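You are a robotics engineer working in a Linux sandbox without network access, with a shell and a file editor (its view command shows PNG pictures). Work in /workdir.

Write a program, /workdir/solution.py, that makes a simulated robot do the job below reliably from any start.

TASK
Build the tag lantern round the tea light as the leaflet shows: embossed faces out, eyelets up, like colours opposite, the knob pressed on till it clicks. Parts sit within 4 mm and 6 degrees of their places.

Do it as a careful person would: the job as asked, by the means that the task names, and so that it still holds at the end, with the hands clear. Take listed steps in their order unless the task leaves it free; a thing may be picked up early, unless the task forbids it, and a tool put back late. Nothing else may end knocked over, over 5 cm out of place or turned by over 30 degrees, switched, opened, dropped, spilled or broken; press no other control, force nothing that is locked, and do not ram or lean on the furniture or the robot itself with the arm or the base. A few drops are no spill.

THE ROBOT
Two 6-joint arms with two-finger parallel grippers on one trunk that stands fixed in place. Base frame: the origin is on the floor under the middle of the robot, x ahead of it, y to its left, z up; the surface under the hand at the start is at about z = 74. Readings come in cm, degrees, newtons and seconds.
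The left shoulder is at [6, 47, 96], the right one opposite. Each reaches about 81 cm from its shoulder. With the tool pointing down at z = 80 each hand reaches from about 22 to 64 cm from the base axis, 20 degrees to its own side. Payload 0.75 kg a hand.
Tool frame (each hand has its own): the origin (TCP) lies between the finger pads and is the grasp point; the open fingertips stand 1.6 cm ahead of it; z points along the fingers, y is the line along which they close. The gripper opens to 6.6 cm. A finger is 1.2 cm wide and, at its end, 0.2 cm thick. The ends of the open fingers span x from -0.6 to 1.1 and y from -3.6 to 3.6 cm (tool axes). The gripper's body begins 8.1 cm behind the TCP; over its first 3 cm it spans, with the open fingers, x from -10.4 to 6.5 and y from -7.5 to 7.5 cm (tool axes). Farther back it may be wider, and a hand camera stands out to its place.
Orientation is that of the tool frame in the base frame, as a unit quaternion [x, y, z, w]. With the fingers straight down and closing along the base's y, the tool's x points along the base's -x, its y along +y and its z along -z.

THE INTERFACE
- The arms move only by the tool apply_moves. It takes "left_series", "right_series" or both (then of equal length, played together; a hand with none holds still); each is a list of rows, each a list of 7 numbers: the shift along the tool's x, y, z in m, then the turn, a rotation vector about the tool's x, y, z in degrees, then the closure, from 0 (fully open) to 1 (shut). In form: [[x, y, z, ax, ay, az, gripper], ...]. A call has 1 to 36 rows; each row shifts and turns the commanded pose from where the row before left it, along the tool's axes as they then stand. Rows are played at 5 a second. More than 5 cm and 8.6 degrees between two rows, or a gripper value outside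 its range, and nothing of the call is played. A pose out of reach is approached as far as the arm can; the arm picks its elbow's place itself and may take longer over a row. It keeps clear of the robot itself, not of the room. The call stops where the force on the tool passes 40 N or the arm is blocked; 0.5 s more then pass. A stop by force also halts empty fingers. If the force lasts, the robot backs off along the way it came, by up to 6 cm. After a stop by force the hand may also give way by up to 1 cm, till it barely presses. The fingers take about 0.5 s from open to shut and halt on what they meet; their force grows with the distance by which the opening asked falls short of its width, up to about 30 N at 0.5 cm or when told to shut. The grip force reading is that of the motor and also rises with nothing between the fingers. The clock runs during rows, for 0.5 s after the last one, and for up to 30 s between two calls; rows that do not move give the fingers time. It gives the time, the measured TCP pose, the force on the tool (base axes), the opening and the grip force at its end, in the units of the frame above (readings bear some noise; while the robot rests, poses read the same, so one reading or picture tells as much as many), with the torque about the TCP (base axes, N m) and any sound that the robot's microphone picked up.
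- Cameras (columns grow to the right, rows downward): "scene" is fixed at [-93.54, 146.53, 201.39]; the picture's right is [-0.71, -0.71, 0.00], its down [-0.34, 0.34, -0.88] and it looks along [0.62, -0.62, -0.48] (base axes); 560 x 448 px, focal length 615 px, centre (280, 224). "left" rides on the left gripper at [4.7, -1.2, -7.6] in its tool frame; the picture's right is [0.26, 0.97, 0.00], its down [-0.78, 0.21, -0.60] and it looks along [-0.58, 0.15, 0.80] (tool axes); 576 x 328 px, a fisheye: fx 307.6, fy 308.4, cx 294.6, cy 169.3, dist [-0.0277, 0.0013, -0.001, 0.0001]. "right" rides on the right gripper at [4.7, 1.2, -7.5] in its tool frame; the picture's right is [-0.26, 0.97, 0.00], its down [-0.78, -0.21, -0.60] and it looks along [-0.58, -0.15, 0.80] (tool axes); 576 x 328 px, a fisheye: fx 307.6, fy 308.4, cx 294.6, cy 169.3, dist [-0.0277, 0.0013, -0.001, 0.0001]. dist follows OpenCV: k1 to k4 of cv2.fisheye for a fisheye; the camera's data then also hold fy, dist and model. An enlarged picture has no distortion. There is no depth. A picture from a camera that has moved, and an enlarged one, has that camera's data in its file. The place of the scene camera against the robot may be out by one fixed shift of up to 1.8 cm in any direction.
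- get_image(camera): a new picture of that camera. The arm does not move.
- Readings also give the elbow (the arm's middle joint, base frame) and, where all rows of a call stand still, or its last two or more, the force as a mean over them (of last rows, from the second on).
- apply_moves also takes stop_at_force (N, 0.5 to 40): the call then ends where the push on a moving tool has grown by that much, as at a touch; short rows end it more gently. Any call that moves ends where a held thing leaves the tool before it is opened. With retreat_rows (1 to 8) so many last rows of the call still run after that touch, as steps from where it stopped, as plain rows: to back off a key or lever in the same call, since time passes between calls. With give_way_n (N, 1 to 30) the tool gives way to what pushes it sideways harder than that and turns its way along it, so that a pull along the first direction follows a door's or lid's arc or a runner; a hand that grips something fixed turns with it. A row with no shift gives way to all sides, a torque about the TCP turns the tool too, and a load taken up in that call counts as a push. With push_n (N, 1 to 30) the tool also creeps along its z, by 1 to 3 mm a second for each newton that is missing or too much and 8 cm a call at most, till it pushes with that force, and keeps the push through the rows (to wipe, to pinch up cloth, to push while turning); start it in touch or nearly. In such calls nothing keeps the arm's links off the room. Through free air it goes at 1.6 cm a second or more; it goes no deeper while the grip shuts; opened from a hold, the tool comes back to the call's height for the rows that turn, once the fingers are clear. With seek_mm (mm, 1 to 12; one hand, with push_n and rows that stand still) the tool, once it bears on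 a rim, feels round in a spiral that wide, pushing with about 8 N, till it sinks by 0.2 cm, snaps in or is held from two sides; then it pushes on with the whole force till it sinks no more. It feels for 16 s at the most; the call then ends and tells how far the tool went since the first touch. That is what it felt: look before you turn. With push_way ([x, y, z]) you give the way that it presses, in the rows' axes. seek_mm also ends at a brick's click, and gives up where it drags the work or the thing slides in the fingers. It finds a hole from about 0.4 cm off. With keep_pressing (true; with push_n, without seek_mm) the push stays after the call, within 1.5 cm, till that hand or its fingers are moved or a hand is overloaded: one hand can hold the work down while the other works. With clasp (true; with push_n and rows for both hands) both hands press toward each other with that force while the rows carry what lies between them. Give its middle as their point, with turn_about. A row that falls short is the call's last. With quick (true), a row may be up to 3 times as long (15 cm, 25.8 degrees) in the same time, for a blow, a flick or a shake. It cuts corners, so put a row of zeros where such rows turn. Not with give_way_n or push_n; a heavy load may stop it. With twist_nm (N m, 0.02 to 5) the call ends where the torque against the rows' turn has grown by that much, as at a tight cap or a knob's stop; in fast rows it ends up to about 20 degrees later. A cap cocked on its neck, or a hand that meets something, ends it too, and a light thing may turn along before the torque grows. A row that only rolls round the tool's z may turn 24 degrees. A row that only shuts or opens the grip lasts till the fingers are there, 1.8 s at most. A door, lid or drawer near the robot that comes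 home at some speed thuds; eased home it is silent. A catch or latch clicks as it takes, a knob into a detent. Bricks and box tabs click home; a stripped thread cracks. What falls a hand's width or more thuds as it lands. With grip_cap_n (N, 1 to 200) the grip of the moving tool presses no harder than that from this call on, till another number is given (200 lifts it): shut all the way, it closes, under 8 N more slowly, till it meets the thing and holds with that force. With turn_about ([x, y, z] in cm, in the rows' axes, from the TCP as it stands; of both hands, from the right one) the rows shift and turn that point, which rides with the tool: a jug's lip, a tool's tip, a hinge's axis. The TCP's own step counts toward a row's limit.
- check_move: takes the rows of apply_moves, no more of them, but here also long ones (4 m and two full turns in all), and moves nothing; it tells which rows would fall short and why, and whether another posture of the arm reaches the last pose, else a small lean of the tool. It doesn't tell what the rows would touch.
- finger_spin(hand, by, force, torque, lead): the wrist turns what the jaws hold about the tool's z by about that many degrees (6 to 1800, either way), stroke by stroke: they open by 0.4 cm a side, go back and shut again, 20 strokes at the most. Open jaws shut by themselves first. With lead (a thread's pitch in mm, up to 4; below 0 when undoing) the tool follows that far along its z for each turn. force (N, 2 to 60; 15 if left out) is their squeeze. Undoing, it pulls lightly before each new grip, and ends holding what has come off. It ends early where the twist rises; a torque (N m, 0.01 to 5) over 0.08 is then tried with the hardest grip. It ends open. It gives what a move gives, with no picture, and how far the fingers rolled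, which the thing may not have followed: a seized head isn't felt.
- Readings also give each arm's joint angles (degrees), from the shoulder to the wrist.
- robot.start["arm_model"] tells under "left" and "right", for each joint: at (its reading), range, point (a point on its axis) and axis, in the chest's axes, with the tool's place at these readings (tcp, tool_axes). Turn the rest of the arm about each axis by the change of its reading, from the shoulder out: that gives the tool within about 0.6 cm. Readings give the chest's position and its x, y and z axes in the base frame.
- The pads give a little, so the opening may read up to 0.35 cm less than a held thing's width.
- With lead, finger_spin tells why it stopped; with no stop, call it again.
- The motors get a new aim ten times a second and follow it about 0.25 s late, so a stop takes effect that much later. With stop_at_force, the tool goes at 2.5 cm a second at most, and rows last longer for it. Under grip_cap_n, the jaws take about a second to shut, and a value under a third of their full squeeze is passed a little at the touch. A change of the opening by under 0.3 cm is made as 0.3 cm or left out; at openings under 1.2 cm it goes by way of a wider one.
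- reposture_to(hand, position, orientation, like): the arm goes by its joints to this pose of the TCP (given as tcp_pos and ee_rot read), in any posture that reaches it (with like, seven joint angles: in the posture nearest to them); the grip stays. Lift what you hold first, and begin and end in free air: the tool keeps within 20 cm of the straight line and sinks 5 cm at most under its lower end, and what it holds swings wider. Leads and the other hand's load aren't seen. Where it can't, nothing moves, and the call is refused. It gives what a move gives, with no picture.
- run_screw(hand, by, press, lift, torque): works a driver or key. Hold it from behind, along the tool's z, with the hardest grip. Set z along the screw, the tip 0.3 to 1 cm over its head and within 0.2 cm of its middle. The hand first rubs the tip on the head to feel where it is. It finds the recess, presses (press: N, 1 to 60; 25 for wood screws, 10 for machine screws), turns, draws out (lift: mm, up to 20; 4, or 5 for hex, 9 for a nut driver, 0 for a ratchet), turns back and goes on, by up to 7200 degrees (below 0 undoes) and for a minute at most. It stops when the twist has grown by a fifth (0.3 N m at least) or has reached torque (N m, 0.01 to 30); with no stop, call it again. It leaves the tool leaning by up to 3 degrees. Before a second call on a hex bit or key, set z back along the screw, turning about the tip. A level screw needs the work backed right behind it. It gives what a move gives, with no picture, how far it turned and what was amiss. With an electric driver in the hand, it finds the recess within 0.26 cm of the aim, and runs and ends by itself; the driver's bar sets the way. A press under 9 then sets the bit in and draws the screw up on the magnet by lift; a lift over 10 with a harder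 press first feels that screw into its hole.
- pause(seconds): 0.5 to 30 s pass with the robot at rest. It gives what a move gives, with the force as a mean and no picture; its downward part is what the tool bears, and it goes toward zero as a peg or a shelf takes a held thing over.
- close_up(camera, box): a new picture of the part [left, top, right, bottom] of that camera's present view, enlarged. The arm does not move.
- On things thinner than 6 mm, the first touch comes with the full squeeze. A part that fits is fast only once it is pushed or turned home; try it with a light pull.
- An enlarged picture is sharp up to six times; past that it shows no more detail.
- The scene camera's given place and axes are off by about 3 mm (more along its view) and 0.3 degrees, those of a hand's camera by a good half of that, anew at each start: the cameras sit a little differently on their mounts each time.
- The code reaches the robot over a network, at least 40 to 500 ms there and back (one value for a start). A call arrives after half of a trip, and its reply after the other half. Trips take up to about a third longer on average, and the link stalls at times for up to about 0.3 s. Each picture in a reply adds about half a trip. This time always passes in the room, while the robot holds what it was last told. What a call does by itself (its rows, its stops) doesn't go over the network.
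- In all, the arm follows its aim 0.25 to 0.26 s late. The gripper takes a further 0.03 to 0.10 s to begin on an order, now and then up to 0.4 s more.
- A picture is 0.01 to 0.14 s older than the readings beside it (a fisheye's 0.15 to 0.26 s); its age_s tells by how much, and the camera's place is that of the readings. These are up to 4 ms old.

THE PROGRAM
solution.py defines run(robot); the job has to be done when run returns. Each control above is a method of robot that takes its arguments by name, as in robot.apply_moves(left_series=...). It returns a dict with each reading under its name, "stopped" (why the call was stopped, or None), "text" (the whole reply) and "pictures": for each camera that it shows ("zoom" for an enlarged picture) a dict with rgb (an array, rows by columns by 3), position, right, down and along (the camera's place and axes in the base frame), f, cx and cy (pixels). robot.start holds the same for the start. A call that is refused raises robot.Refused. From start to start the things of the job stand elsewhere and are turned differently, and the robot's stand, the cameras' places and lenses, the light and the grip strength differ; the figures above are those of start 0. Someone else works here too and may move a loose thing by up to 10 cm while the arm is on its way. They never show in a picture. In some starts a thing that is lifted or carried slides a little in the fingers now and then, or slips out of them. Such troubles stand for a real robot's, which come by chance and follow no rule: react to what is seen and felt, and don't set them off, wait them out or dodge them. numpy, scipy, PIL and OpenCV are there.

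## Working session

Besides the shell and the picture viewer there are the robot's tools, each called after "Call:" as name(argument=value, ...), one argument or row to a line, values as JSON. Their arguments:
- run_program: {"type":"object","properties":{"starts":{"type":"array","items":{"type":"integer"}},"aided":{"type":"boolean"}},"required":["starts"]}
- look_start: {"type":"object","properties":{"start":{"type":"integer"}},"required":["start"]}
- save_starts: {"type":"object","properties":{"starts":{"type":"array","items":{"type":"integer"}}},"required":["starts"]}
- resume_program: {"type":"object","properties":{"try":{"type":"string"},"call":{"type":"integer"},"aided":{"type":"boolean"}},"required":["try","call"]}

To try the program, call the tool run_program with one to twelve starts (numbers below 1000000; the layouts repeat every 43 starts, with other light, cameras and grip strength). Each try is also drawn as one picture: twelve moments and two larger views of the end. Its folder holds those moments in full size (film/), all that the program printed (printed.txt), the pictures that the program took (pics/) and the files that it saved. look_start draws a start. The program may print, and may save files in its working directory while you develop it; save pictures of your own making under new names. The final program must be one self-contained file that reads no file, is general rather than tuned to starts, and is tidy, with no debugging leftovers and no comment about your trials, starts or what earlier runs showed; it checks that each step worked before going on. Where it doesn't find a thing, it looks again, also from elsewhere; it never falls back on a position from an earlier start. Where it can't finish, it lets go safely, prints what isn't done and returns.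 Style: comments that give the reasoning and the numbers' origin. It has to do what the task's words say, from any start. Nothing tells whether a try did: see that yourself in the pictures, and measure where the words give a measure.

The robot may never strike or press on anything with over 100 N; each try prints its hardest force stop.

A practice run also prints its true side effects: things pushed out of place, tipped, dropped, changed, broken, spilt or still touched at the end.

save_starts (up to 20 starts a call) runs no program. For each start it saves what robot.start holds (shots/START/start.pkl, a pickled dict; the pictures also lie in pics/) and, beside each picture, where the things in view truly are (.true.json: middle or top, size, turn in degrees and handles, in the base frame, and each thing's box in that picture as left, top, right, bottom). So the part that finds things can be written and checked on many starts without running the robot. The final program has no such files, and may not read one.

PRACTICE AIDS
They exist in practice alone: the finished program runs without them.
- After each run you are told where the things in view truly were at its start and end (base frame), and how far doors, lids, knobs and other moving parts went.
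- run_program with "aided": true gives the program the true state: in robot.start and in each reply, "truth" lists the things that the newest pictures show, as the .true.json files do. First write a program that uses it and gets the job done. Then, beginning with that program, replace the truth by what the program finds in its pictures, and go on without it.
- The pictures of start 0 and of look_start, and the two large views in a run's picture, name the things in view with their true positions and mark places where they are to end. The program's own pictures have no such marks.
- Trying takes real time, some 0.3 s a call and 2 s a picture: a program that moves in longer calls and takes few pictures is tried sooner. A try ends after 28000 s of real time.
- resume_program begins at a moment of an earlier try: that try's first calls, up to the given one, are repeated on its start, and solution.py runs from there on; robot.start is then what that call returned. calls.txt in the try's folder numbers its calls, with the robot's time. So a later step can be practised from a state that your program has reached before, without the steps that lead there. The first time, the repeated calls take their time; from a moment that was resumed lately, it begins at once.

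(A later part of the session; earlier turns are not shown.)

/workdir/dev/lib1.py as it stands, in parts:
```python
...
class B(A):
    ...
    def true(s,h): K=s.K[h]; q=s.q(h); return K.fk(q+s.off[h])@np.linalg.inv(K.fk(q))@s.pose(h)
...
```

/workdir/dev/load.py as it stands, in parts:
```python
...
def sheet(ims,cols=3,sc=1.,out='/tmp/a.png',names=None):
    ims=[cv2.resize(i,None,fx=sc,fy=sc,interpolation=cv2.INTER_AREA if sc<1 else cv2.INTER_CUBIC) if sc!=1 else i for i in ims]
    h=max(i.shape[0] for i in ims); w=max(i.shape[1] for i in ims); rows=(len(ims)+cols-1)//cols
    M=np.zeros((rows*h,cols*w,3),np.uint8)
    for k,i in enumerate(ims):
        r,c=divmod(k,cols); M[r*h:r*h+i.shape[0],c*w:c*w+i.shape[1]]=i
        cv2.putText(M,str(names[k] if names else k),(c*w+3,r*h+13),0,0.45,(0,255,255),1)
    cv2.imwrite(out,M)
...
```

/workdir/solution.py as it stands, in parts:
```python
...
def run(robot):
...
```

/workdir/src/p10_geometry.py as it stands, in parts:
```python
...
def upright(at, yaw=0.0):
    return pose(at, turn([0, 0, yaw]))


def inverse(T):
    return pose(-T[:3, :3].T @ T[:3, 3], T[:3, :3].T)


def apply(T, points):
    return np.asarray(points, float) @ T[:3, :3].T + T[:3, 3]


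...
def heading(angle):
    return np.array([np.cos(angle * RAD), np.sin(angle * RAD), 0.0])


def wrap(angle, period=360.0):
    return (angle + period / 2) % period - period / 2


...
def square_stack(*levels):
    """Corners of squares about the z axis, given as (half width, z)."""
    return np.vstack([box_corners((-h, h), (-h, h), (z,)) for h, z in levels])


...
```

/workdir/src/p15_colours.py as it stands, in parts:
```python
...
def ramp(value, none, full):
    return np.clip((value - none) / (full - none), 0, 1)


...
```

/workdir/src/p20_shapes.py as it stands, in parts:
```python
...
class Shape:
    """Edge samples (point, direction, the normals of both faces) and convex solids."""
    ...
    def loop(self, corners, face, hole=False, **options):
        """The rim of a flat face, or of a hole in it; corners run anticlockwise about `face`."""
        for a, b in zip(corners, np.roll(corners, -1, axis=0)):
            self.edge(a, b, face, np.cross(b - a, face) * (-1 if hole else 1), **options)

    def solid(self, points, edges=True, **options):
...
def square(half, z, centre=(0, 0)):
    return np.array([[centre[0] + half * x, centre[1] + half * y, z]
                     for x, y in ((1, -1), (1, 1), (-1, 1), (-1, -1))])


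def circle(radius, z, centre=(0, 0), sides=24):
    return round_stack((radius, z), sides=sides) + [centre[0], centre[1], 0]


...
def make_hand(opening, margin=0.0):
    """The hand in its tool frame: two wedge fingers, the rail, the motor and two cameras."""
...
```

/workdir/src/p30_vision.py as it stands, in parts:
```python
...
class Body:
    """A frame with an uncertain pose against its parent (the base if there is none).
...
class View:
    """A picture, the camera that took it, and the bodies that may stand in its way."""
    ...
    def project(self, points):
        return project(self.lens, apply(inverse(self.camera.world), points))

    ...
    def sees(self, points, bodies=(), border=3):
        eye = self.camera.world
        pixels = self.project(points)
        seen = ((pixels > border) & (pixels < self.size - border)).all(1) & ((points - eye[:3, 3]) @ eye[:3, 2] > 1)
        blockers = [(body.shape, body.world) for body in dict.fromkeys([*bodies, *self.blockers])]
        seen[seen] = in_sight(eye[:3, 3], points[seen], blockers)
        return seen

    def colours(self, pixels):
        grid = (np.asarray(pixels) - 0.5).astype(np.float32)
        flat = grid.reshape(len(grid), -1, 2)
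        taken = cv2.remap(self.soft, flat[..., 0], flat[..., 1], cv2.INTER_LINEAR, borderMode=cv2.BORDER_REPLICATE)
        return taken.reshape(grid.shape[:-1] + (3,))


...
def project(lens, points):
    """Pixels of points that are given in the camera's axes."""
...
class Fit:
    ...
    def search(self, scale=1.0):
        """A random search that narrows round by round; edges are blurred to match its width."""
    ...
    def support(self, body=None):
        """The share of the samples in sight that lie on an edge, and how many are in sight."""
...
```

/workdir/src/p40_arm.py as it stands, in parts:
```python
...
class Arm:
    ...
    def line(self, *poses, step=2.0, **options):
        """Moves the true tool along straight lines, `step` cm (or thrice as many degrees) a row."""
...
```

View /workdir/start0/pics/000_scene.png

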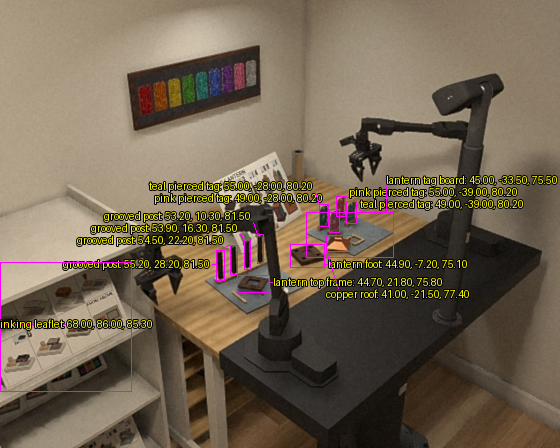

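View /tmp/a.png

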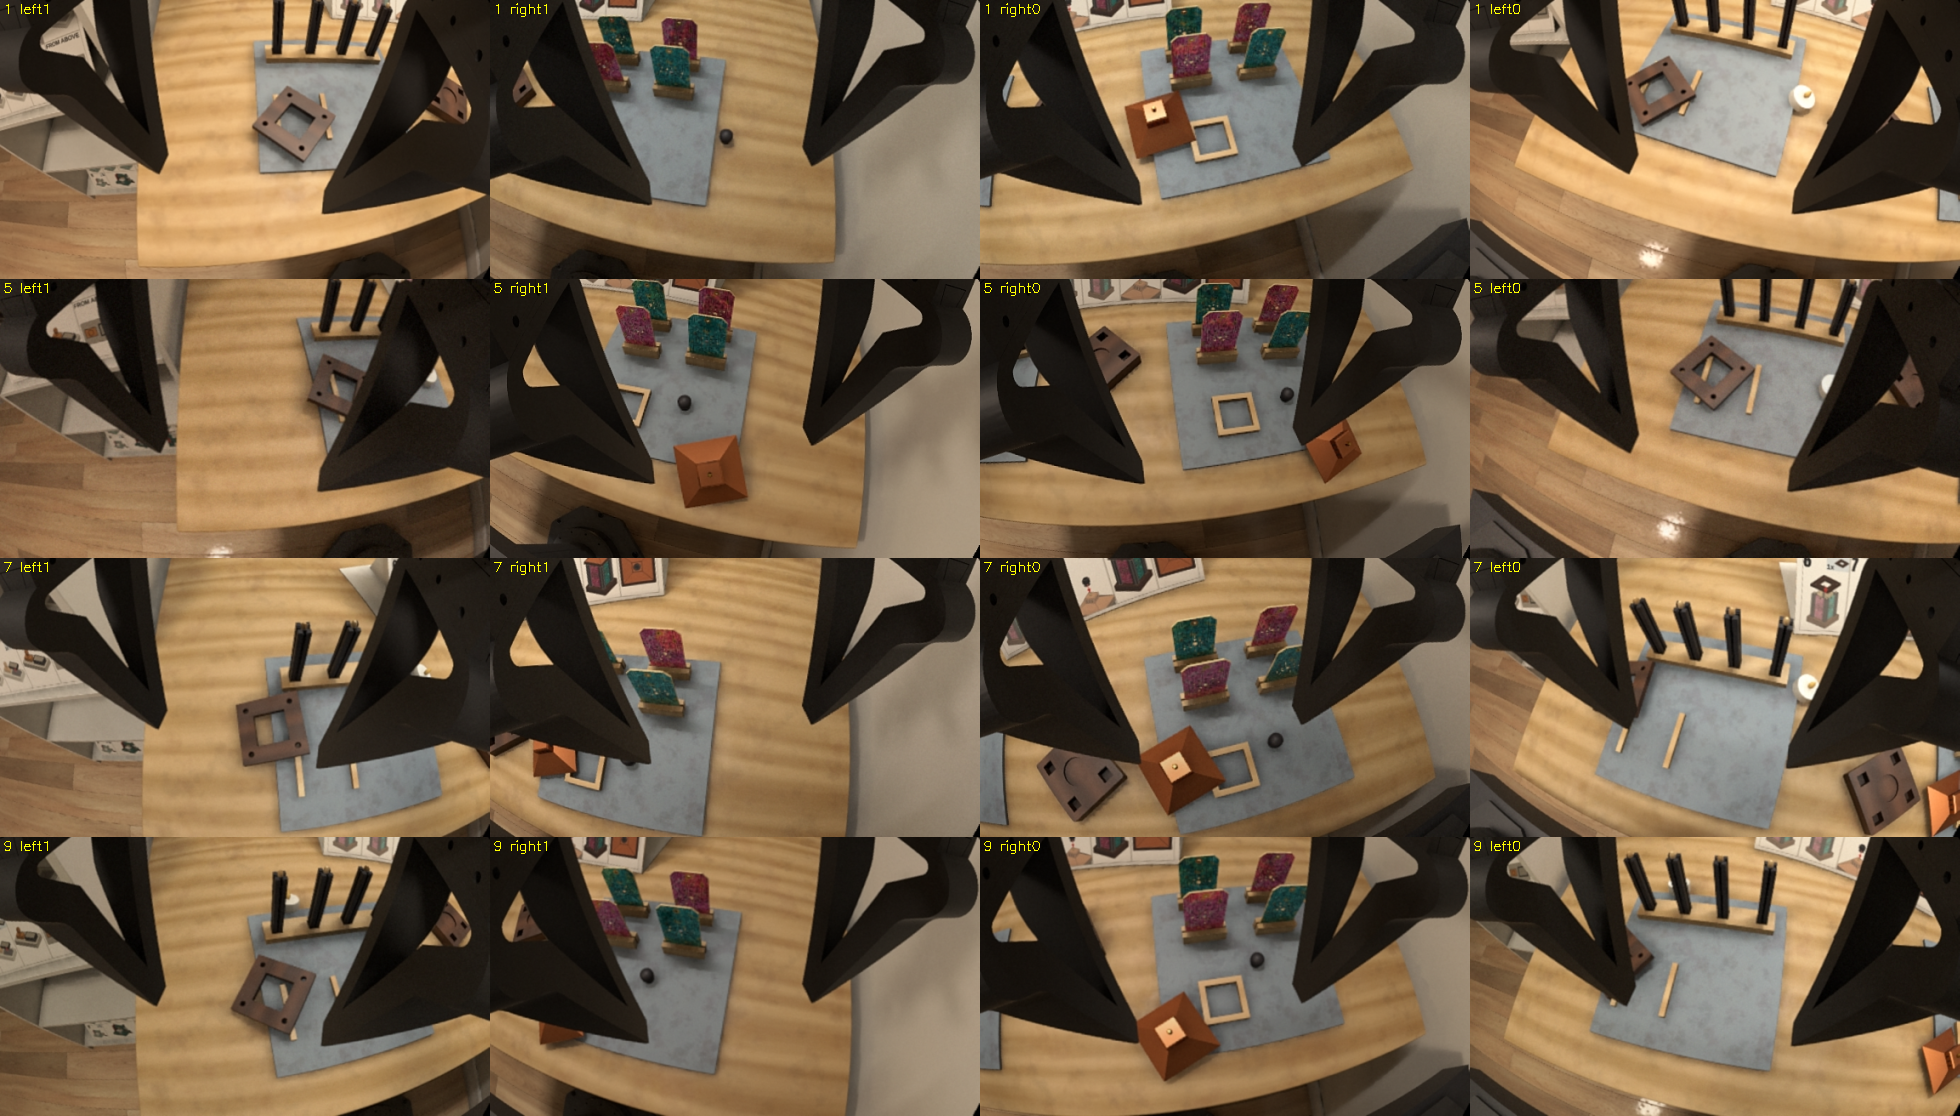

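```bash
cd /workdir; cat > dev/b1.py <<'E'
from load import *
ims=[];names=[]
for s in (12,13,16,20,23,24,29,30):
    out,_,_=pickle.load(open(f'/workdir/runs/020_start{s}/out.pkl','rb'))
    for side,k,p,q,m,T in out: ims.append(p['rgb'][::-1,::-1,::-1].copy()); names.append(f'{s} {side}{k}')
sheet(ims,4,.7,names=names)
E
cd dev && python b1.py; cat > truths.py <<'E'
import json,glob,numpy as np
def alltruth(start):
    d={}
    for f in glob.glob(f'/workdir/shots/{start}/pics/*.true.json'):
        x=json.load(open(f)); x=x if isinstance(x,list) else x.get('things',x)
        for t in x: d[(t['name'],tuple(t['centre']))]=t
    return list(d.values())
if __name__=='__main__':
    for nm in ('foot','tea','frame','copper','knob','grooved','pierced','leaflet','board'):
        A=np.array([t['centre']+[t['tilt']] for s in range(32) for t in alltruth(s) if nm in t['name'] and not (nm=='leaflet' and t['centre'][1]>50)])
        print(nm,len(A),A.min(0),A.max(0))
    print({t['name'] for s in range(32) for t in alltruth(s)})
E
python truths.py
```

```text
foot 32 [34.9 -8.3 75.1  0. ] [57.   2.7 75.1  0. ]
tea 96 [ 30.7 -42.2  76.3   0. ] [60.3 40.7 80.2 90. ]
frame 32 [38.  21.8 75.4  0. ] [50.5 39.7 76.1 16. ]
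copper 32 [ 30.3 -46.1  77.1   0. ] [ 47.6 -14.   77.6  18. ]
knob 32 [ 35.1 -52.9  75.    0. ] [ 52.1 -29.   75.9 180. ]
grooved 128 [48.2  7.3 81.5  0. ] [63.2 35.5 81.5  0. ]
pierced 128 [ 42.7 -42.2  80.2  90. ] [ 60.7 -19.6  80.2  90. ]
leaflet 5 [71.4 -5.  87.3  0. ] [78.6  5.5 87.3  0. ]
board 55 [ 39.1 -37.   75.1   0. ] [50.5 26.7 75.5  0. ]
{'inking leaflet', 'lantern foot', 'roof knob', 'teal pierced tag', 'lantern post board', 'pink pierced tag', 'lantern leaflet', 'lantern top frame', 'lantern tag board', 'copper roof', 'battery tea light', 'grooved post'}
```

View /tmp/a.png

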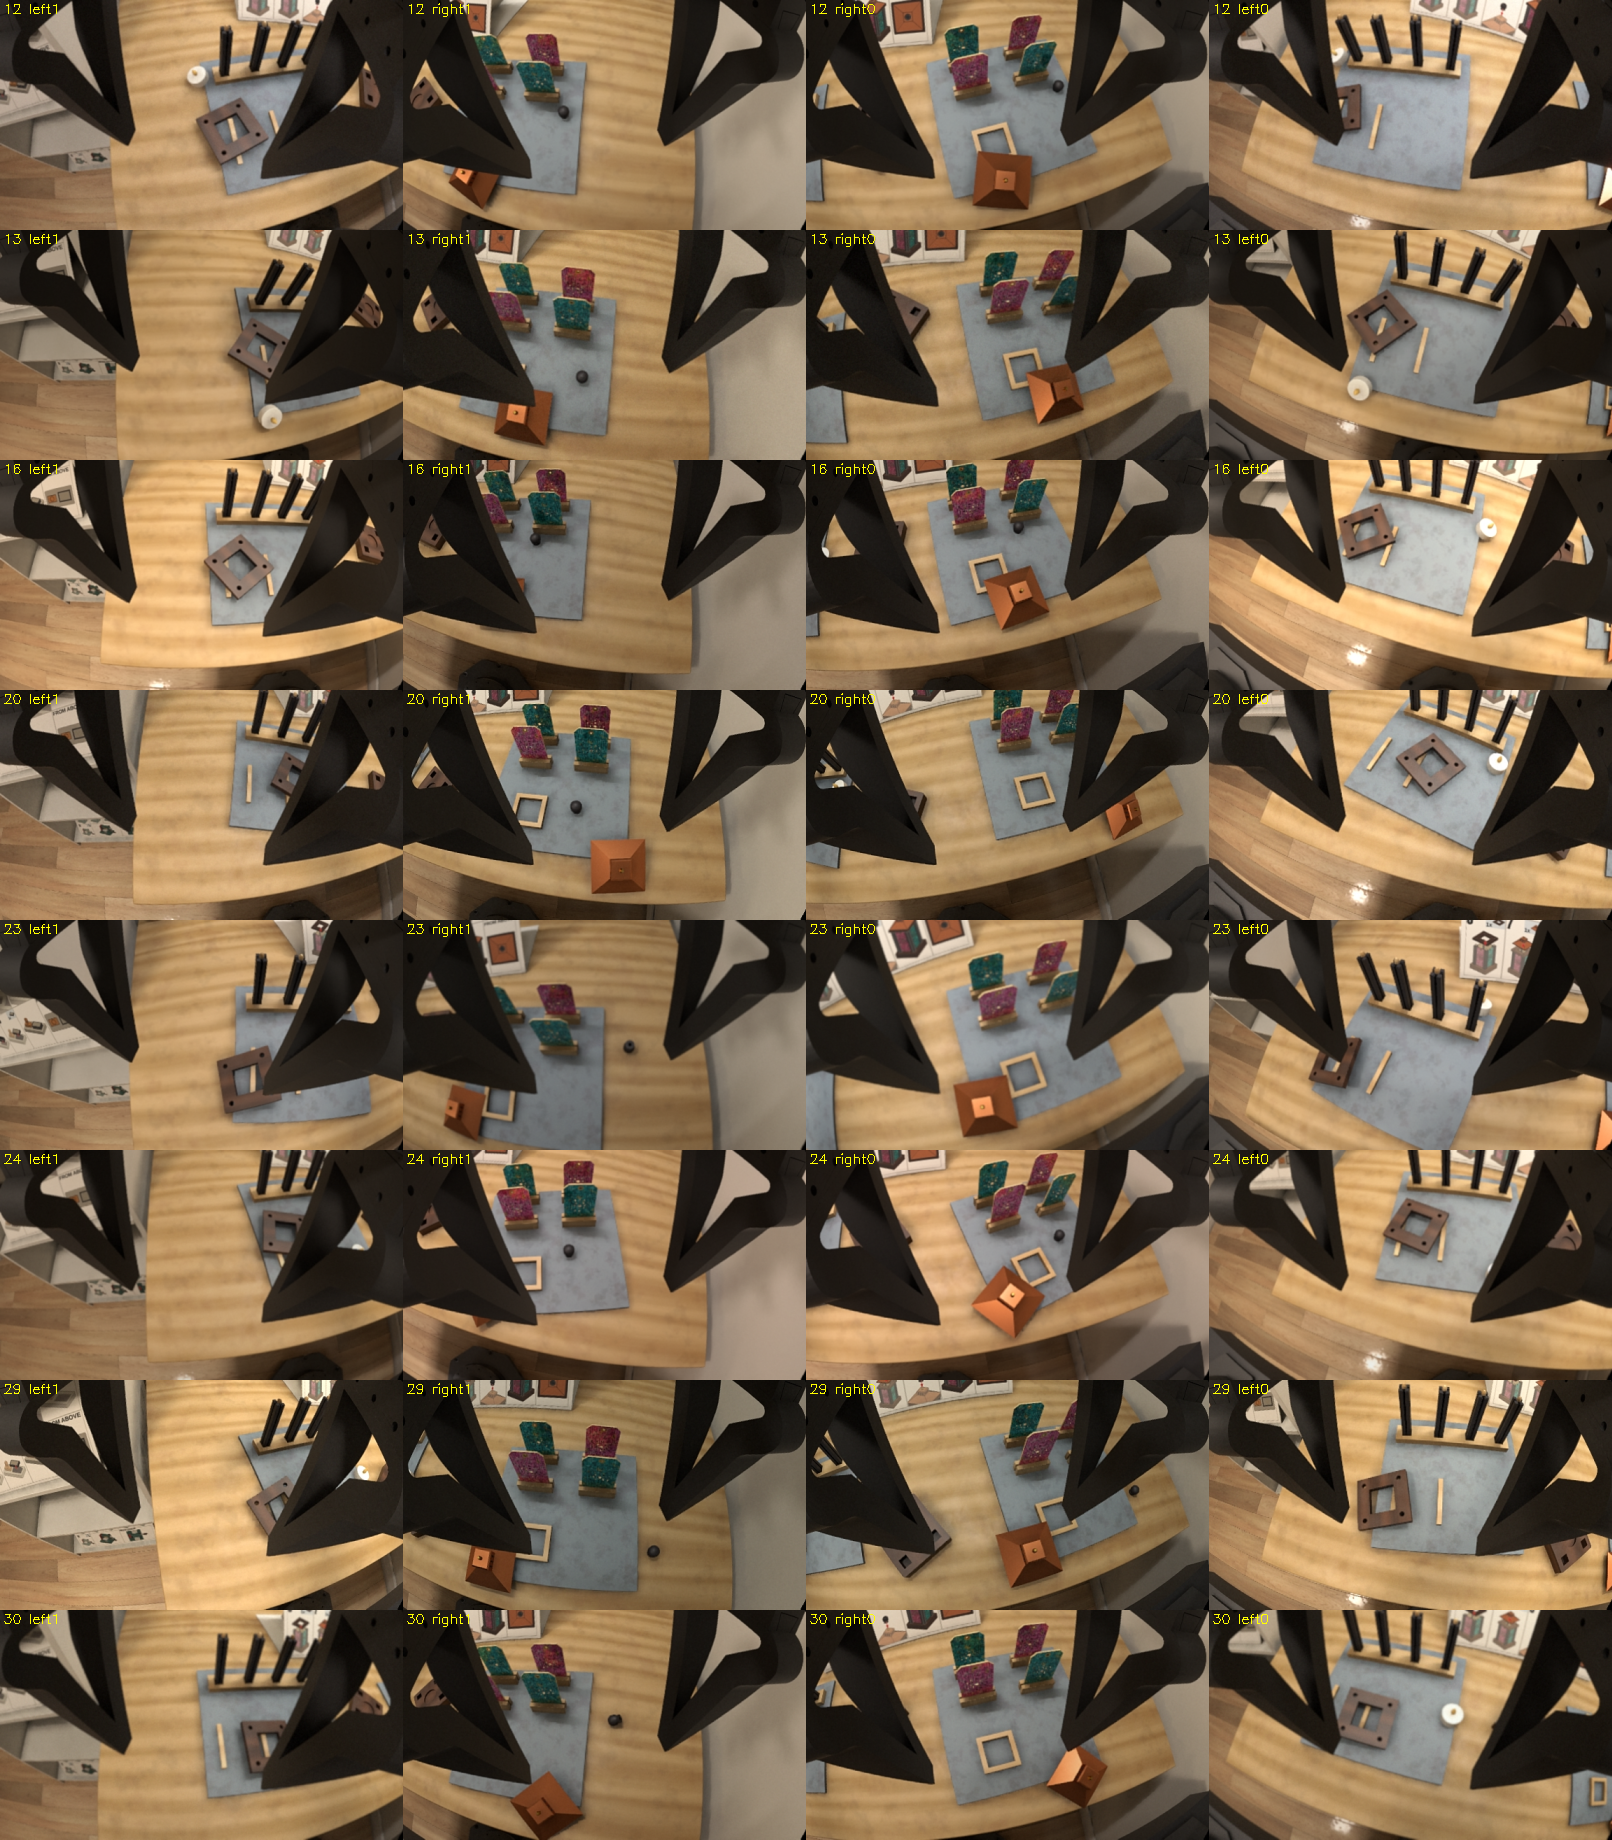

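```bash
cd /workdir; cat > dev/b2.py <<'E'
from load import *
from truths import alltruth
def views(s):
    out,_,_=pickle.load(open(f'/workdir/runs/020_start{s}/out.pkl','rb'))
    V=[]
    for side,k,p,q,m,T in out:
        h=Body(T,make_hand(6.6,0.25),doubt=RAW_DOUBT); V.append(View(p,Body(m,parent=h),[h])); V[-1].side=side
    return V
def table_colour(v):
    g=np.array([(x,y,74.) for x in np.arange(30,62,1.) for y in np.arange(-50,46,1.)])
    g=g[v.sees(g)]; c=v.colours(v.project(g))
    wood=c[(c[:,0]>1.3*c[:,2])&(c[:,1]>.68*c[:,0])&(c[:,0]>70)]
    return np.median(wood,0),len(wood)
if __name__=='__main__':
  for s in (1,5,7,9,12,13,16,20,23,24,29,30):
    print(s,*[(v.side[0],table_colour(v)[0].round()) for v in views(s)])
E
cd dev && python b2.py
```

```text
1 ('l', array([224., 175., 117.], dtype=float32)) ('r', array([165., 132.,  89.], dtype=float32)) ('r', array([181., 145.,  97.], dtype=float32)) ('l', array([231., 180., 118.], dtype=float32))
5 ('l', array([184., 141.,  93.], dtype=float32)) ('r', array([156., 120.,  78.], dtype=float32)) ('r', array([155., 121.,  81.], dtype=float32)) ('l', array([192., 146.,  94.], dtype=float32))
7 ('l', array([185., 148.,  98.], dtype=float32)) ('r', array([177., 141.,  95.], dtype=float32)) ('r', array([174., 138.,  93.], dtype=float32)) ('l', array([194., 157., 106.], dtype=float32))
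9 ('l', array([171., 136.,  90.], dtype=float32)) ('r', array([154., 119.,  79.], dtype=float32)) ('r', array([165., 130.,  87.], dtype=float32)) ('l', array([191., 152., 103.], dtype=float32))
12 ('l', array([191., 154., 107.], dtype=float32)) ('r', array([178., 142.,  97.], dtype=float32)) ('r', array([178., 143.,  96.], dtype=float32)) ('l', array([209., 169., 120.], dtype=float32))
13 ('l', array([184., 146.,  98.], dtype=float32)) ('r', array([168., 131.,  87.], dtype=float32)) ('r', array([175., 141.,  94.], dtype=float32)) ('l', array([180., 143.,  94.], dtype=float32))
16 ('l', array([228., 179., 120.], dtype=float32)) ('r', array([156., 125.,  84.], dtype=float32)) ('r', array([163., 130.,  88.], dtype=float32)) ('l', array([232., 184., 124.], dtype=float32))
20 ('l', array([206., 166., 115.], dtype=float32)) ('r', array([163., 130.,  88.], dtype=float32)) ('r', array([177., 143.,  96.], dtype=float32)) ('l', array([216., 172., 117.], dtype=float32))
23 ('l', array([191., 152., 105.], dtype=float32)) ('r', array([151., 122.,  84.], dtype=float32)) ('r', array([199., 161., 113.], dtype=float32)) ('l', array([197., 158., 110.], dtype=float32))
24 ('l', array([190., 150., 102.], dtype=float32)) ('r', array([177., 136.,  92.], dtype=float32)) ('r', array([206., 160., 109.], dtype=float32)) ('l', array([208., 163., 107.], dtype=float32))
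29 ('l', array([226., 180., 121.], dtype=float32)) ('r', array([139., 115.,  78.], dtype=float32)) ('r', array([178., 147.,  99.], dtype=float32)) ('l', array([208., 166., 109.], dtype=float32))
30 ('l', array([184., 148., 100.], dtype=float32)) ('r', array([156., 123.,  82.], dtype=float32)) ('r', array([171., 136.,  91.], dtype=float32)) ('l', array([179., 145., 100.], dtype=float32))
```

```bash
cd /workdir; cat > dev/b3.py <<'E'
from b2 import *
# colour statistics of the parts: fit each part (hand free) and sample inside
import collections
C=collections.defaultdict(list)
for s in (1,5,7,9,12,13,16,20,23,24,29,30):
    for v in views(s):
        tc=table_colour(v)[0]
        ims=[]
        rgb=v.soft
        C['im'].append((s,v,tc))
def walnut_blob(c):
    r,g,b=np.moveaxis(c,-1,0); r=r+2
    return ramp(r,165,140)*ramp(r,38,52)*ramp(g/r,.58,.66)*ramp(g/r,.95,.88)*ramp(b/g,.74,.82)*ramp(b/g,1.1,1.02)
def black_blob(c): return ramp(c.max(-1),75,52)
def white_blob(c):
    r,g,b=np.moveaxis(c,-1,0); return ramp(b/(r+2),.68,.76)*ramp(r,150,180)*ramp(b/(r+2),1.02,.97)
def copper_blob(c):
    r,g,b=np.moveaxis(c,-1,0); r=r+2
    return ramp(g/r,.64,.56)*ramp((g-b)/r,.06,.12)
ims=[];names=[]
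for s,v,tc in C['im']:
    if s in eval(sys.argv[1]):
        c=v.soft*np.array([185,148,100])/tc
        o=np.zeros_like(c)
        for t,col in ((walnut_blob,(0,255,255)),(black_blob,(90,90,90)),(white_blob,(255,255,255)),(copper_blob,(0,120,255)),(is_pink,(255,0,255)),(is_teal,(200,200,0))):
            o=np.maximum(o,t(c)[...,None]*col)
        ims.append(o[::-1,::-1].astype('u1')); names.append(f'{s} {v.side}')
sheet(ims,4,.7,names=names)
E
cd dev && python b3.py "(1,5,7,23,29,30)"
```

```text
/workdir/dev/b3.py:13: RuntimeWarning: divide by zero encountered in divide
  return ramp(r,165,140)*ramp(r,38,52)*ramp(g/r,.58,.66)*ramp(g/r,.95,.88)*ramp(b/g,.74,.82)*ramp(b/g,1.1,1.02)
```

View /tmp/a.png

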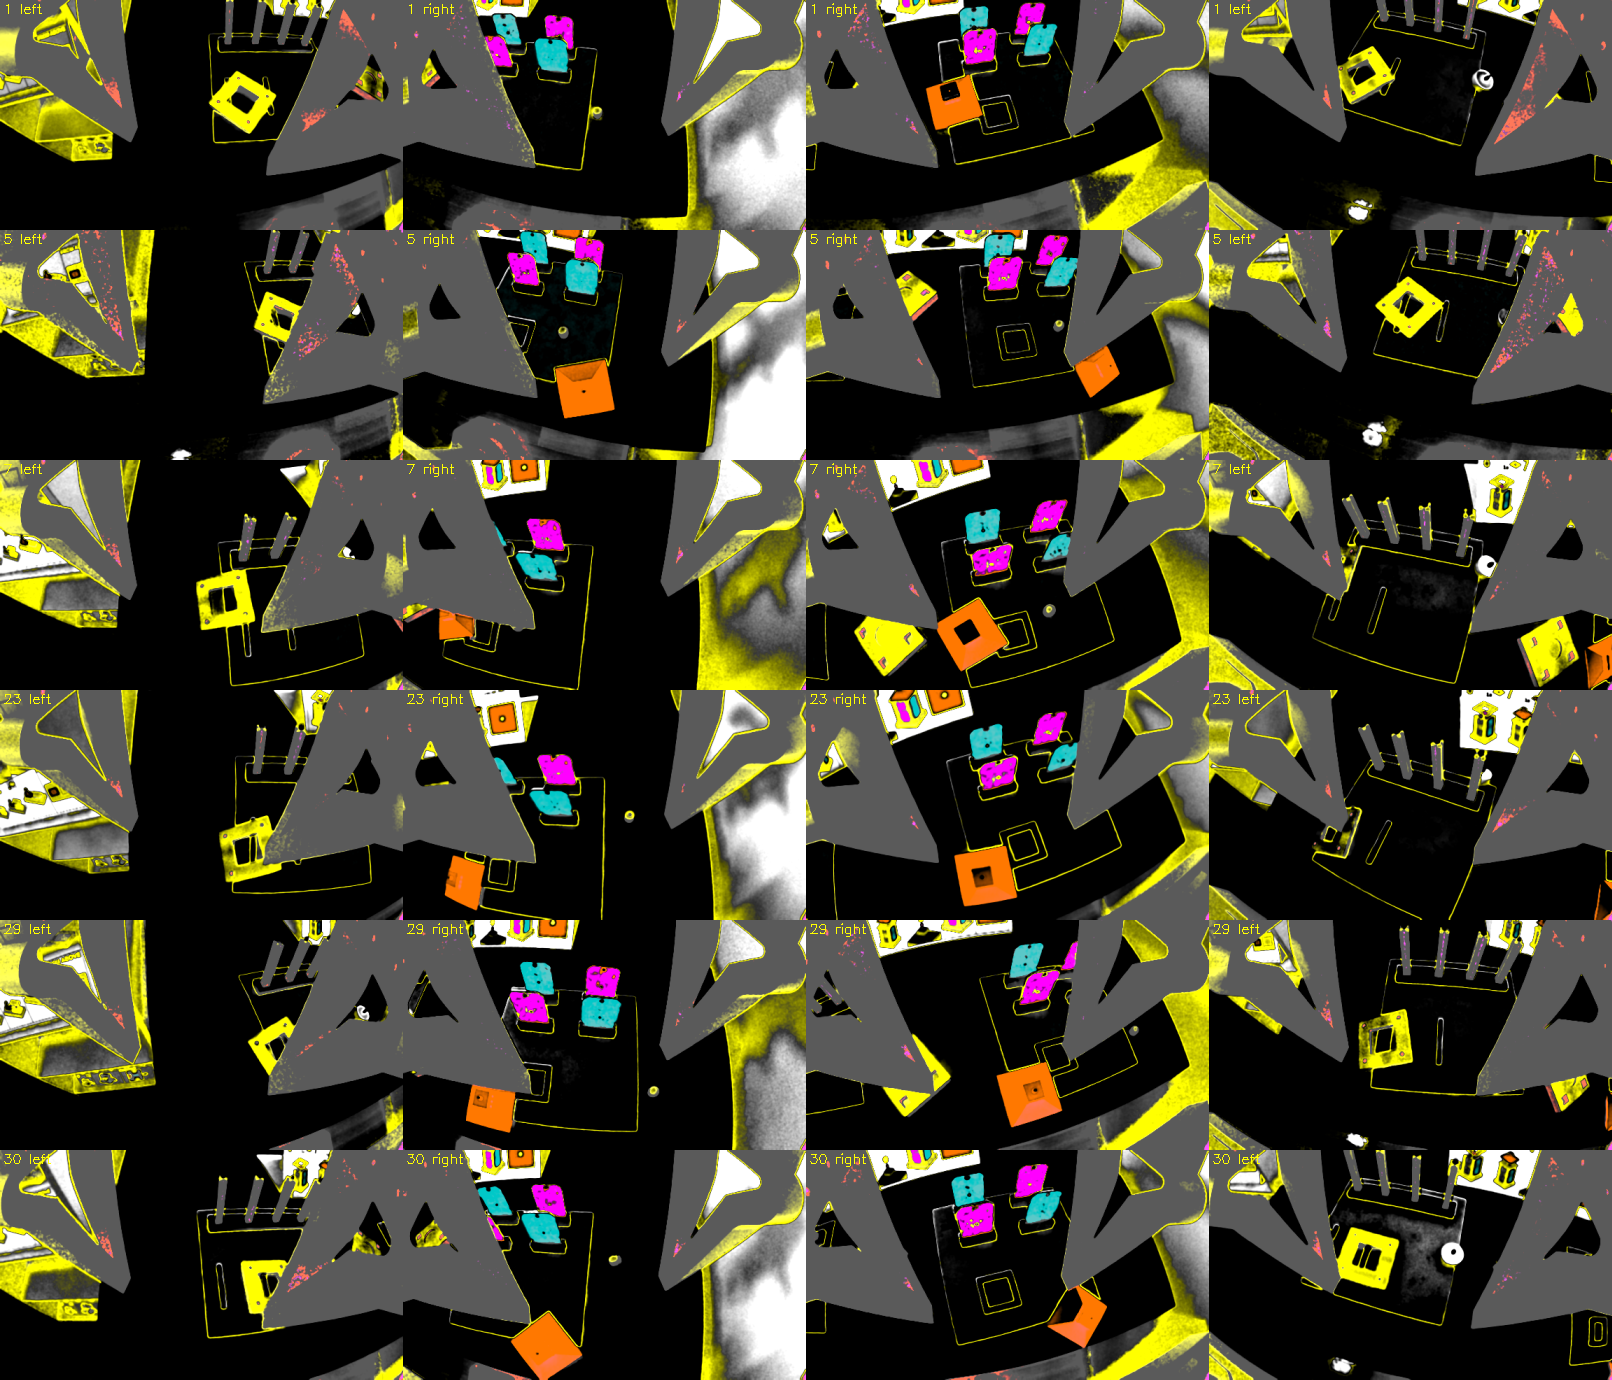

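```bash
cd /workdir; cat > dev/b4.py <<'E'
from b2 import *
def rect(v,T,z,half=15,ppc=24):
    g=np.arange(-half,half,1/ppc)+.5/ppc
    X,Y=np.meshgrid(-g,-g,indexing='ij'); P=apply(T,np.stack([X,Y,np.full_like(X,z)],-1))
    u=v.project(P).astype('f4')-.5
    im=cv2.remap(v.rgb,u[...,0],u[...,1],cv2.INTER_CUBIC).clip(0,255)[:,:,::-1].astype('u1').copy()
    for k in range(-half,half+1,1):
        p=int((half-k)*ppc)
        if k%2==0:
            cv2.putText(im,str(k),(p-6,im.shape[0]-4),0,.35,(0,255,255),1); cv2.putText(im,str(k),(2,p+4),0,.35,(0,255,255),1)
        for j in range(-half,half+1): cv2.circle(im,(p,int((half-j)*ppc)),1,(0,0,255),-1)
    return im
BOARD=Shape(lambda c: ramp(c[...,2]/(c[...,0]+2),.8,.92)); BOARD.solid(square_stack((13,74),(13,74.8)),edges=False); BOARD.loop(square(13,74.8),UP,step=.5)
ims=[]
for s,i,nm,z in ((7,3,'post',75.6),(7,3,'post',76.2),(9,2,'tag',75.8),(5,2,'tag',77)):
    v=views(s)[i]; tr=alltruth(s); b=[t for t in tr if nm+' board' in t['name']][0]
    yaw=wrap(b['yaw'],90); B=Body(upright(b['centre'][:2]+[0],yaw),BOARD)
    parts=[t for t in tr if ('grooved' if nm=='post' else 'pierced') in t['name']]
    print(b,[apply(inverse(B.T),t['centre']).round(2) for t in parts])
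    P=[Body(upright(t['centre'][:2]+[74.8],yaw+180),POST if nm=='post' else PINK_TAG if 'pink' in t['name'] else TEAL_TAG) for t in parts]
    F=Fit([v],[B]+P,[v.camera.parent]); v.camera.parent.doubt*=1.5; F.search().run(); print(F.support())
    ims.append(rect(v,B.T,z))
sheet(ims,2)
E
cd dev && python b4.py
```

```text
{'name': 'lantern post board', 'centre': [40.0, 26.5, 75.1], 'size': [26.0, 26.0, 2.2], 'yaw': -90.0, 'tilt': 0, 'foot_top_z': [74.0, 76.2], 'box': [285, -34, 516, 168]} [array([ 8.5,  9. , 81.5]), array([ 8.5,  3. , 81.5]), array([ 8.5, -3. , 81.5]), array([ 8.5, -9. , 81.5])]
(0.6738807455014149, 1145)
{'name': 'lantern post board', 'centre': [40.0, 26.5, 75.1], 'size': [26.0, 26.0, 2.2], 'yaw': -90.0, 'tilt': 0, 'foot_top_z': [74.0, 76.2], 'box': [285, -34, 516, 168]} [array([ 8.5,  9. , 81.5]), array([ 8.5,  3. , 81.5]), array([ 8.5, -3. , 81.5]), array([ 8.5, -9. , 81.5])]
(0.6738807455014149, 1145)
{'name': 'lantern tag board', 'centre': [45.0, -28.5, 75.5], 'size': [26.0, 26.0, 3.0], 'yaw': -90.0, 'tilt': 0, 'foot_top_z': [74.0, 77.0], 'box': [-41, -78, 146, 131]} [array([ 4. ,  5.5, 80.2]), array([ 4. , -5.5, 80.2]), array([10. , -5.5, 80.2]), array([10. ,  5.5, 80.2])]
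(0.507830261522036, 726)
{'name': 'lantern tag board', 'centre': [50.5, -31.3, 75.5], 'size': [26.0, 26.0, 3.0], 'yaw': -88.0, 'tilt': 0, 'foot_top_z': [74.0, 77.0]} [array([ 4.  ,  5.56, 80.2 ]), array([ 4.01, -5.44, 80.2 ]), array([10.02, -5.45, 80.2 ]), array([10.  ,  5.55, 80.2 ])]
(0.5011050681801108, 664)
```

View /tmp/a.png

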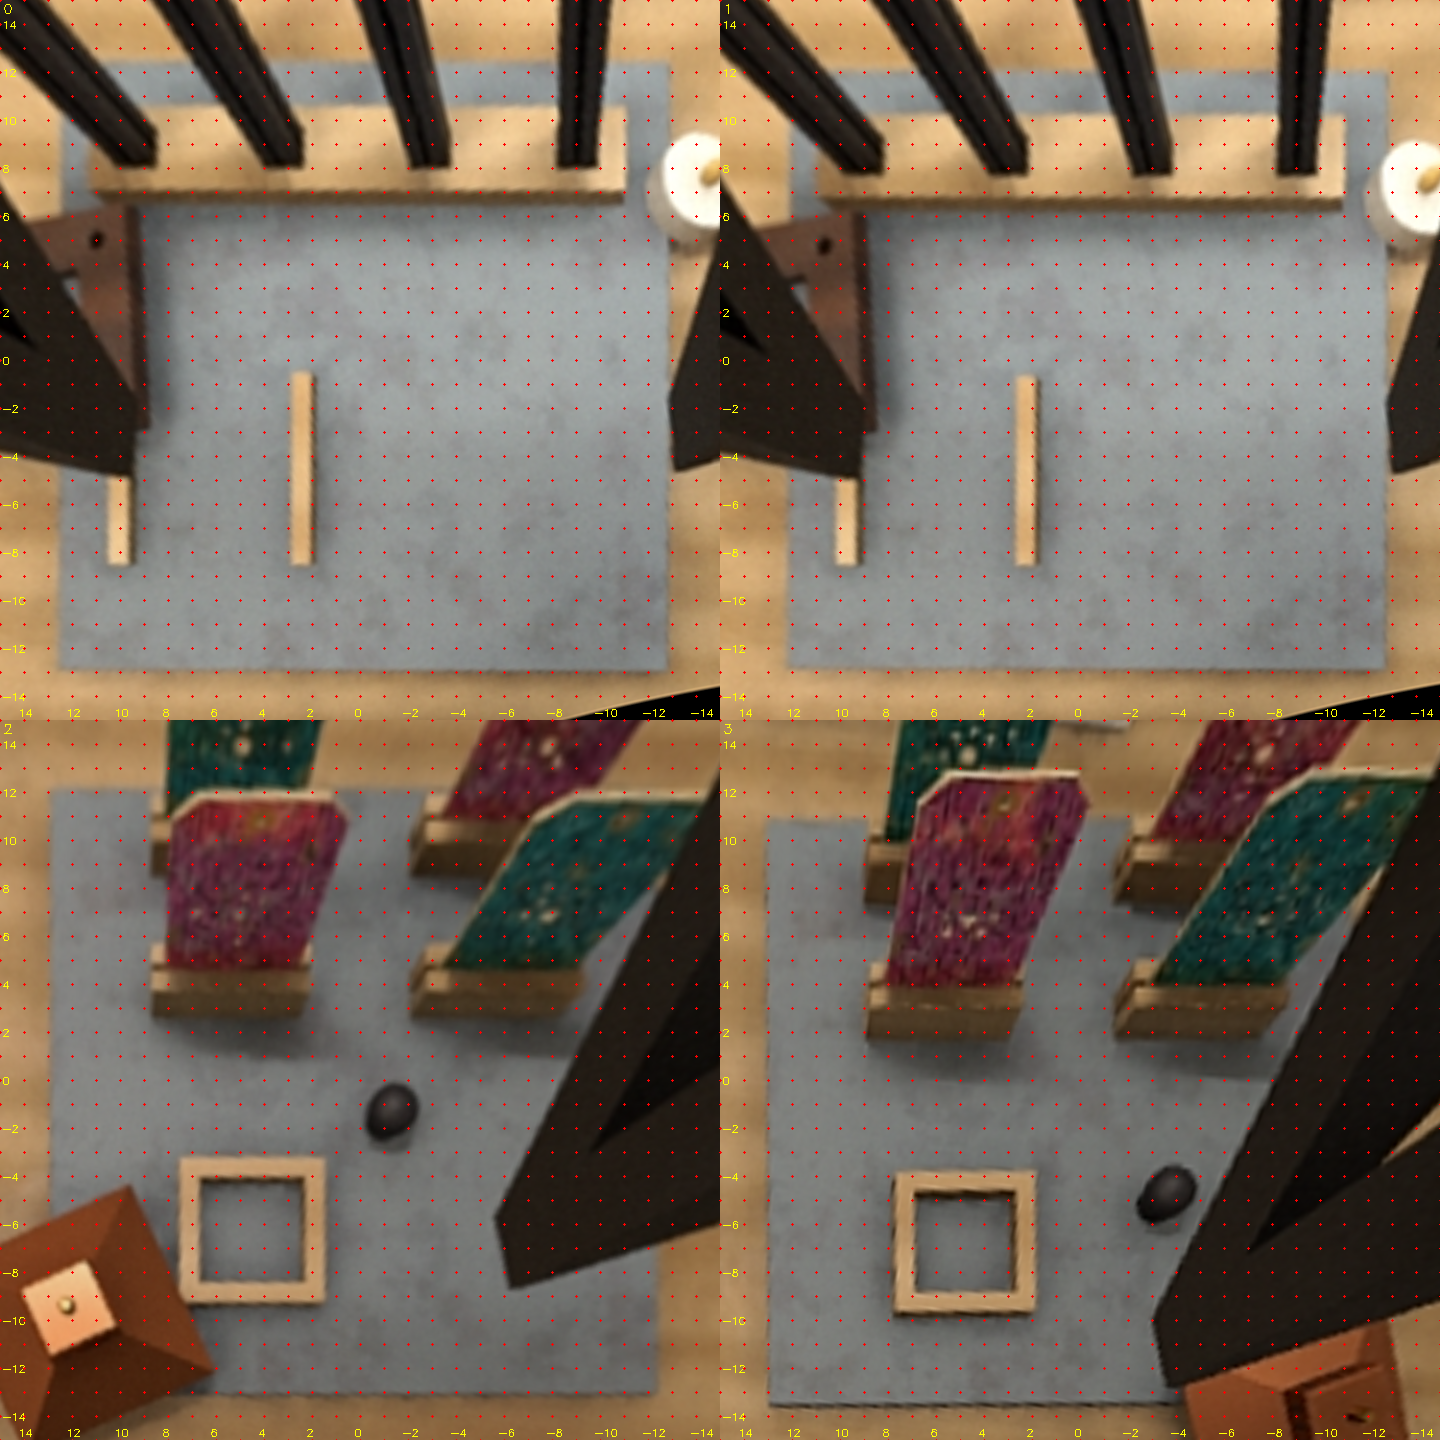

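```bash
cd /workdir; cat > dev/b5.py <<'E'
from b2 import *
BOARD=Shape(lambda c: ramp(c[...,2]/(c[...,0]+2),.8,.92)); BOARD.solid(square_stack((13,74),(13,74.8)),edges=False); BOARD.loop(square(13,74.8),UP,step=.5)
ims=[];names=[]
for s in (1,5,7,9,12,13,16,20,23,24,29,30):
    V=views(s); tr=alltruth(s); acc=0;cnt=0
    for i,nm in ((3,'grooved'),(2,'pierced'),(0,'grooved'),(1,'pierced')):
        v=V[i]; parts=[t for t in tr if nm in t['name']]; yaw=wrap(parts[0]['yaw'],90); m=np.mean([t['centre'] for t in parts],0)*[1,1,0]
        B=Body(upright(m-heading(yaw)*(8.5 if nm=='grooved' else 7),yaw),BOARD)
        P=[Body(upright(t['centre'][:2]+[74.8],yaw+180),POST if nm=='grooved' else PINK_TAG if 'pink' in t['name'] else TEAL_TAG) for t in parts]
        F=Fit([v],[B]+P,[v.camera.parent]); v.camera.parent.doubt*=1.5; F.search().run()
        X,Y=np.meshgrid(np.arange(80,10,-.25),np.arange(60,-70,-.25),indexing='ij'); G=np.stack([X,Y,X*0+74],-1)
        ok=v.sees(G.reshape(-1,3)).reshape(X.shape)*(1 if i>1 else .02); acc=acc+v.colours(v.project(G))*ok[...,None]; cnt=cnt+ok[...,None]
        if i>1: print(s,nm,B.at[:2],yaw,end=' | ')
    print([ (t['centre'][:2],t['yaw']) for t in tr if 'foot' in t['name']])
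    im=(acc/(cnt+1e-6))[:,:,::-1].astype('u1').copy()
    for x in (20,30,40,50,60,70): cv2.line(im,(0,int((80-x)*4)),(520,int((80-x)*4)),(0,0,255) if x==30 else (0,255,0),1)
    cv2.line(im,(240,0),(240,280),(0,255,0),1)
    ims.append(im); names.append(s)
sheet(ims,3,names=names)
E
cd dev && python b5.py
```

```text
1 grooved [53.87 26.26] -6.0 | 1 pierced [ 50.  -28.5] 0.0 | [([50.5, 1.0], -37.0)]
5 grooved [52.4  19.05] 1.0 | 5 pierced [ 50.5  -31.24] 2.0 | [([55.5, -6.5], 133.0)]
7 grooved [40.  26.5] 0.0 | 7 pierced [ 39.07 -26.99] 4.0 | [([34.9, -2.2], 35.0)]
9 grooved [45.  26.5] 0.0 | 9 pierced [ 45.  -28.5] 0.0 | [([51.5, -1.2], -68.0)]
12 grooved [45.  26.5] 0.0 | 12 pierced [ 44.7  -25.96] 5.0 | [([43.4, -0.3], 150.0)]
13 grooved [44.35 17.55] -1.0 | 13 pierced [ 44.35 -33.13] -1.0 | [([51.8, -7.7], 50.0)]
16 grooved [50.  26.5] 0.0 | 16 pierced [ 49.87 -26.79] 4.0 | [([53.0, -2.5], 78.0)]
20 grooved [52.54 21.47] -12.0 | 20 pierced [ 50.  -33.5] 0.0 | [([45.1, -3.3], -25.0)]
23 grooved [41.79 26.07] -12.0 | 23 pierced [ 40.  -28.5] 0.0 | [([46.7, -1.9], 5.0)]
24 grooved [53.28 19.48] 5.0 | 24 pierced [ 49.38 -33.89] 14.0 | [([53.0, -3.6], -58.0)]
29 grooved [47.36 15.48] 5.0 | 29 pierced [ 43.76 -36.94] 3.0 | [([39.1, -8.3], -149.0)]
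30 grooved [47.85 26.55] -1.0 | 30 pierced [ 44.17 -26.09] 4.0 | [([47.4, -0.1], 140.0)]
```

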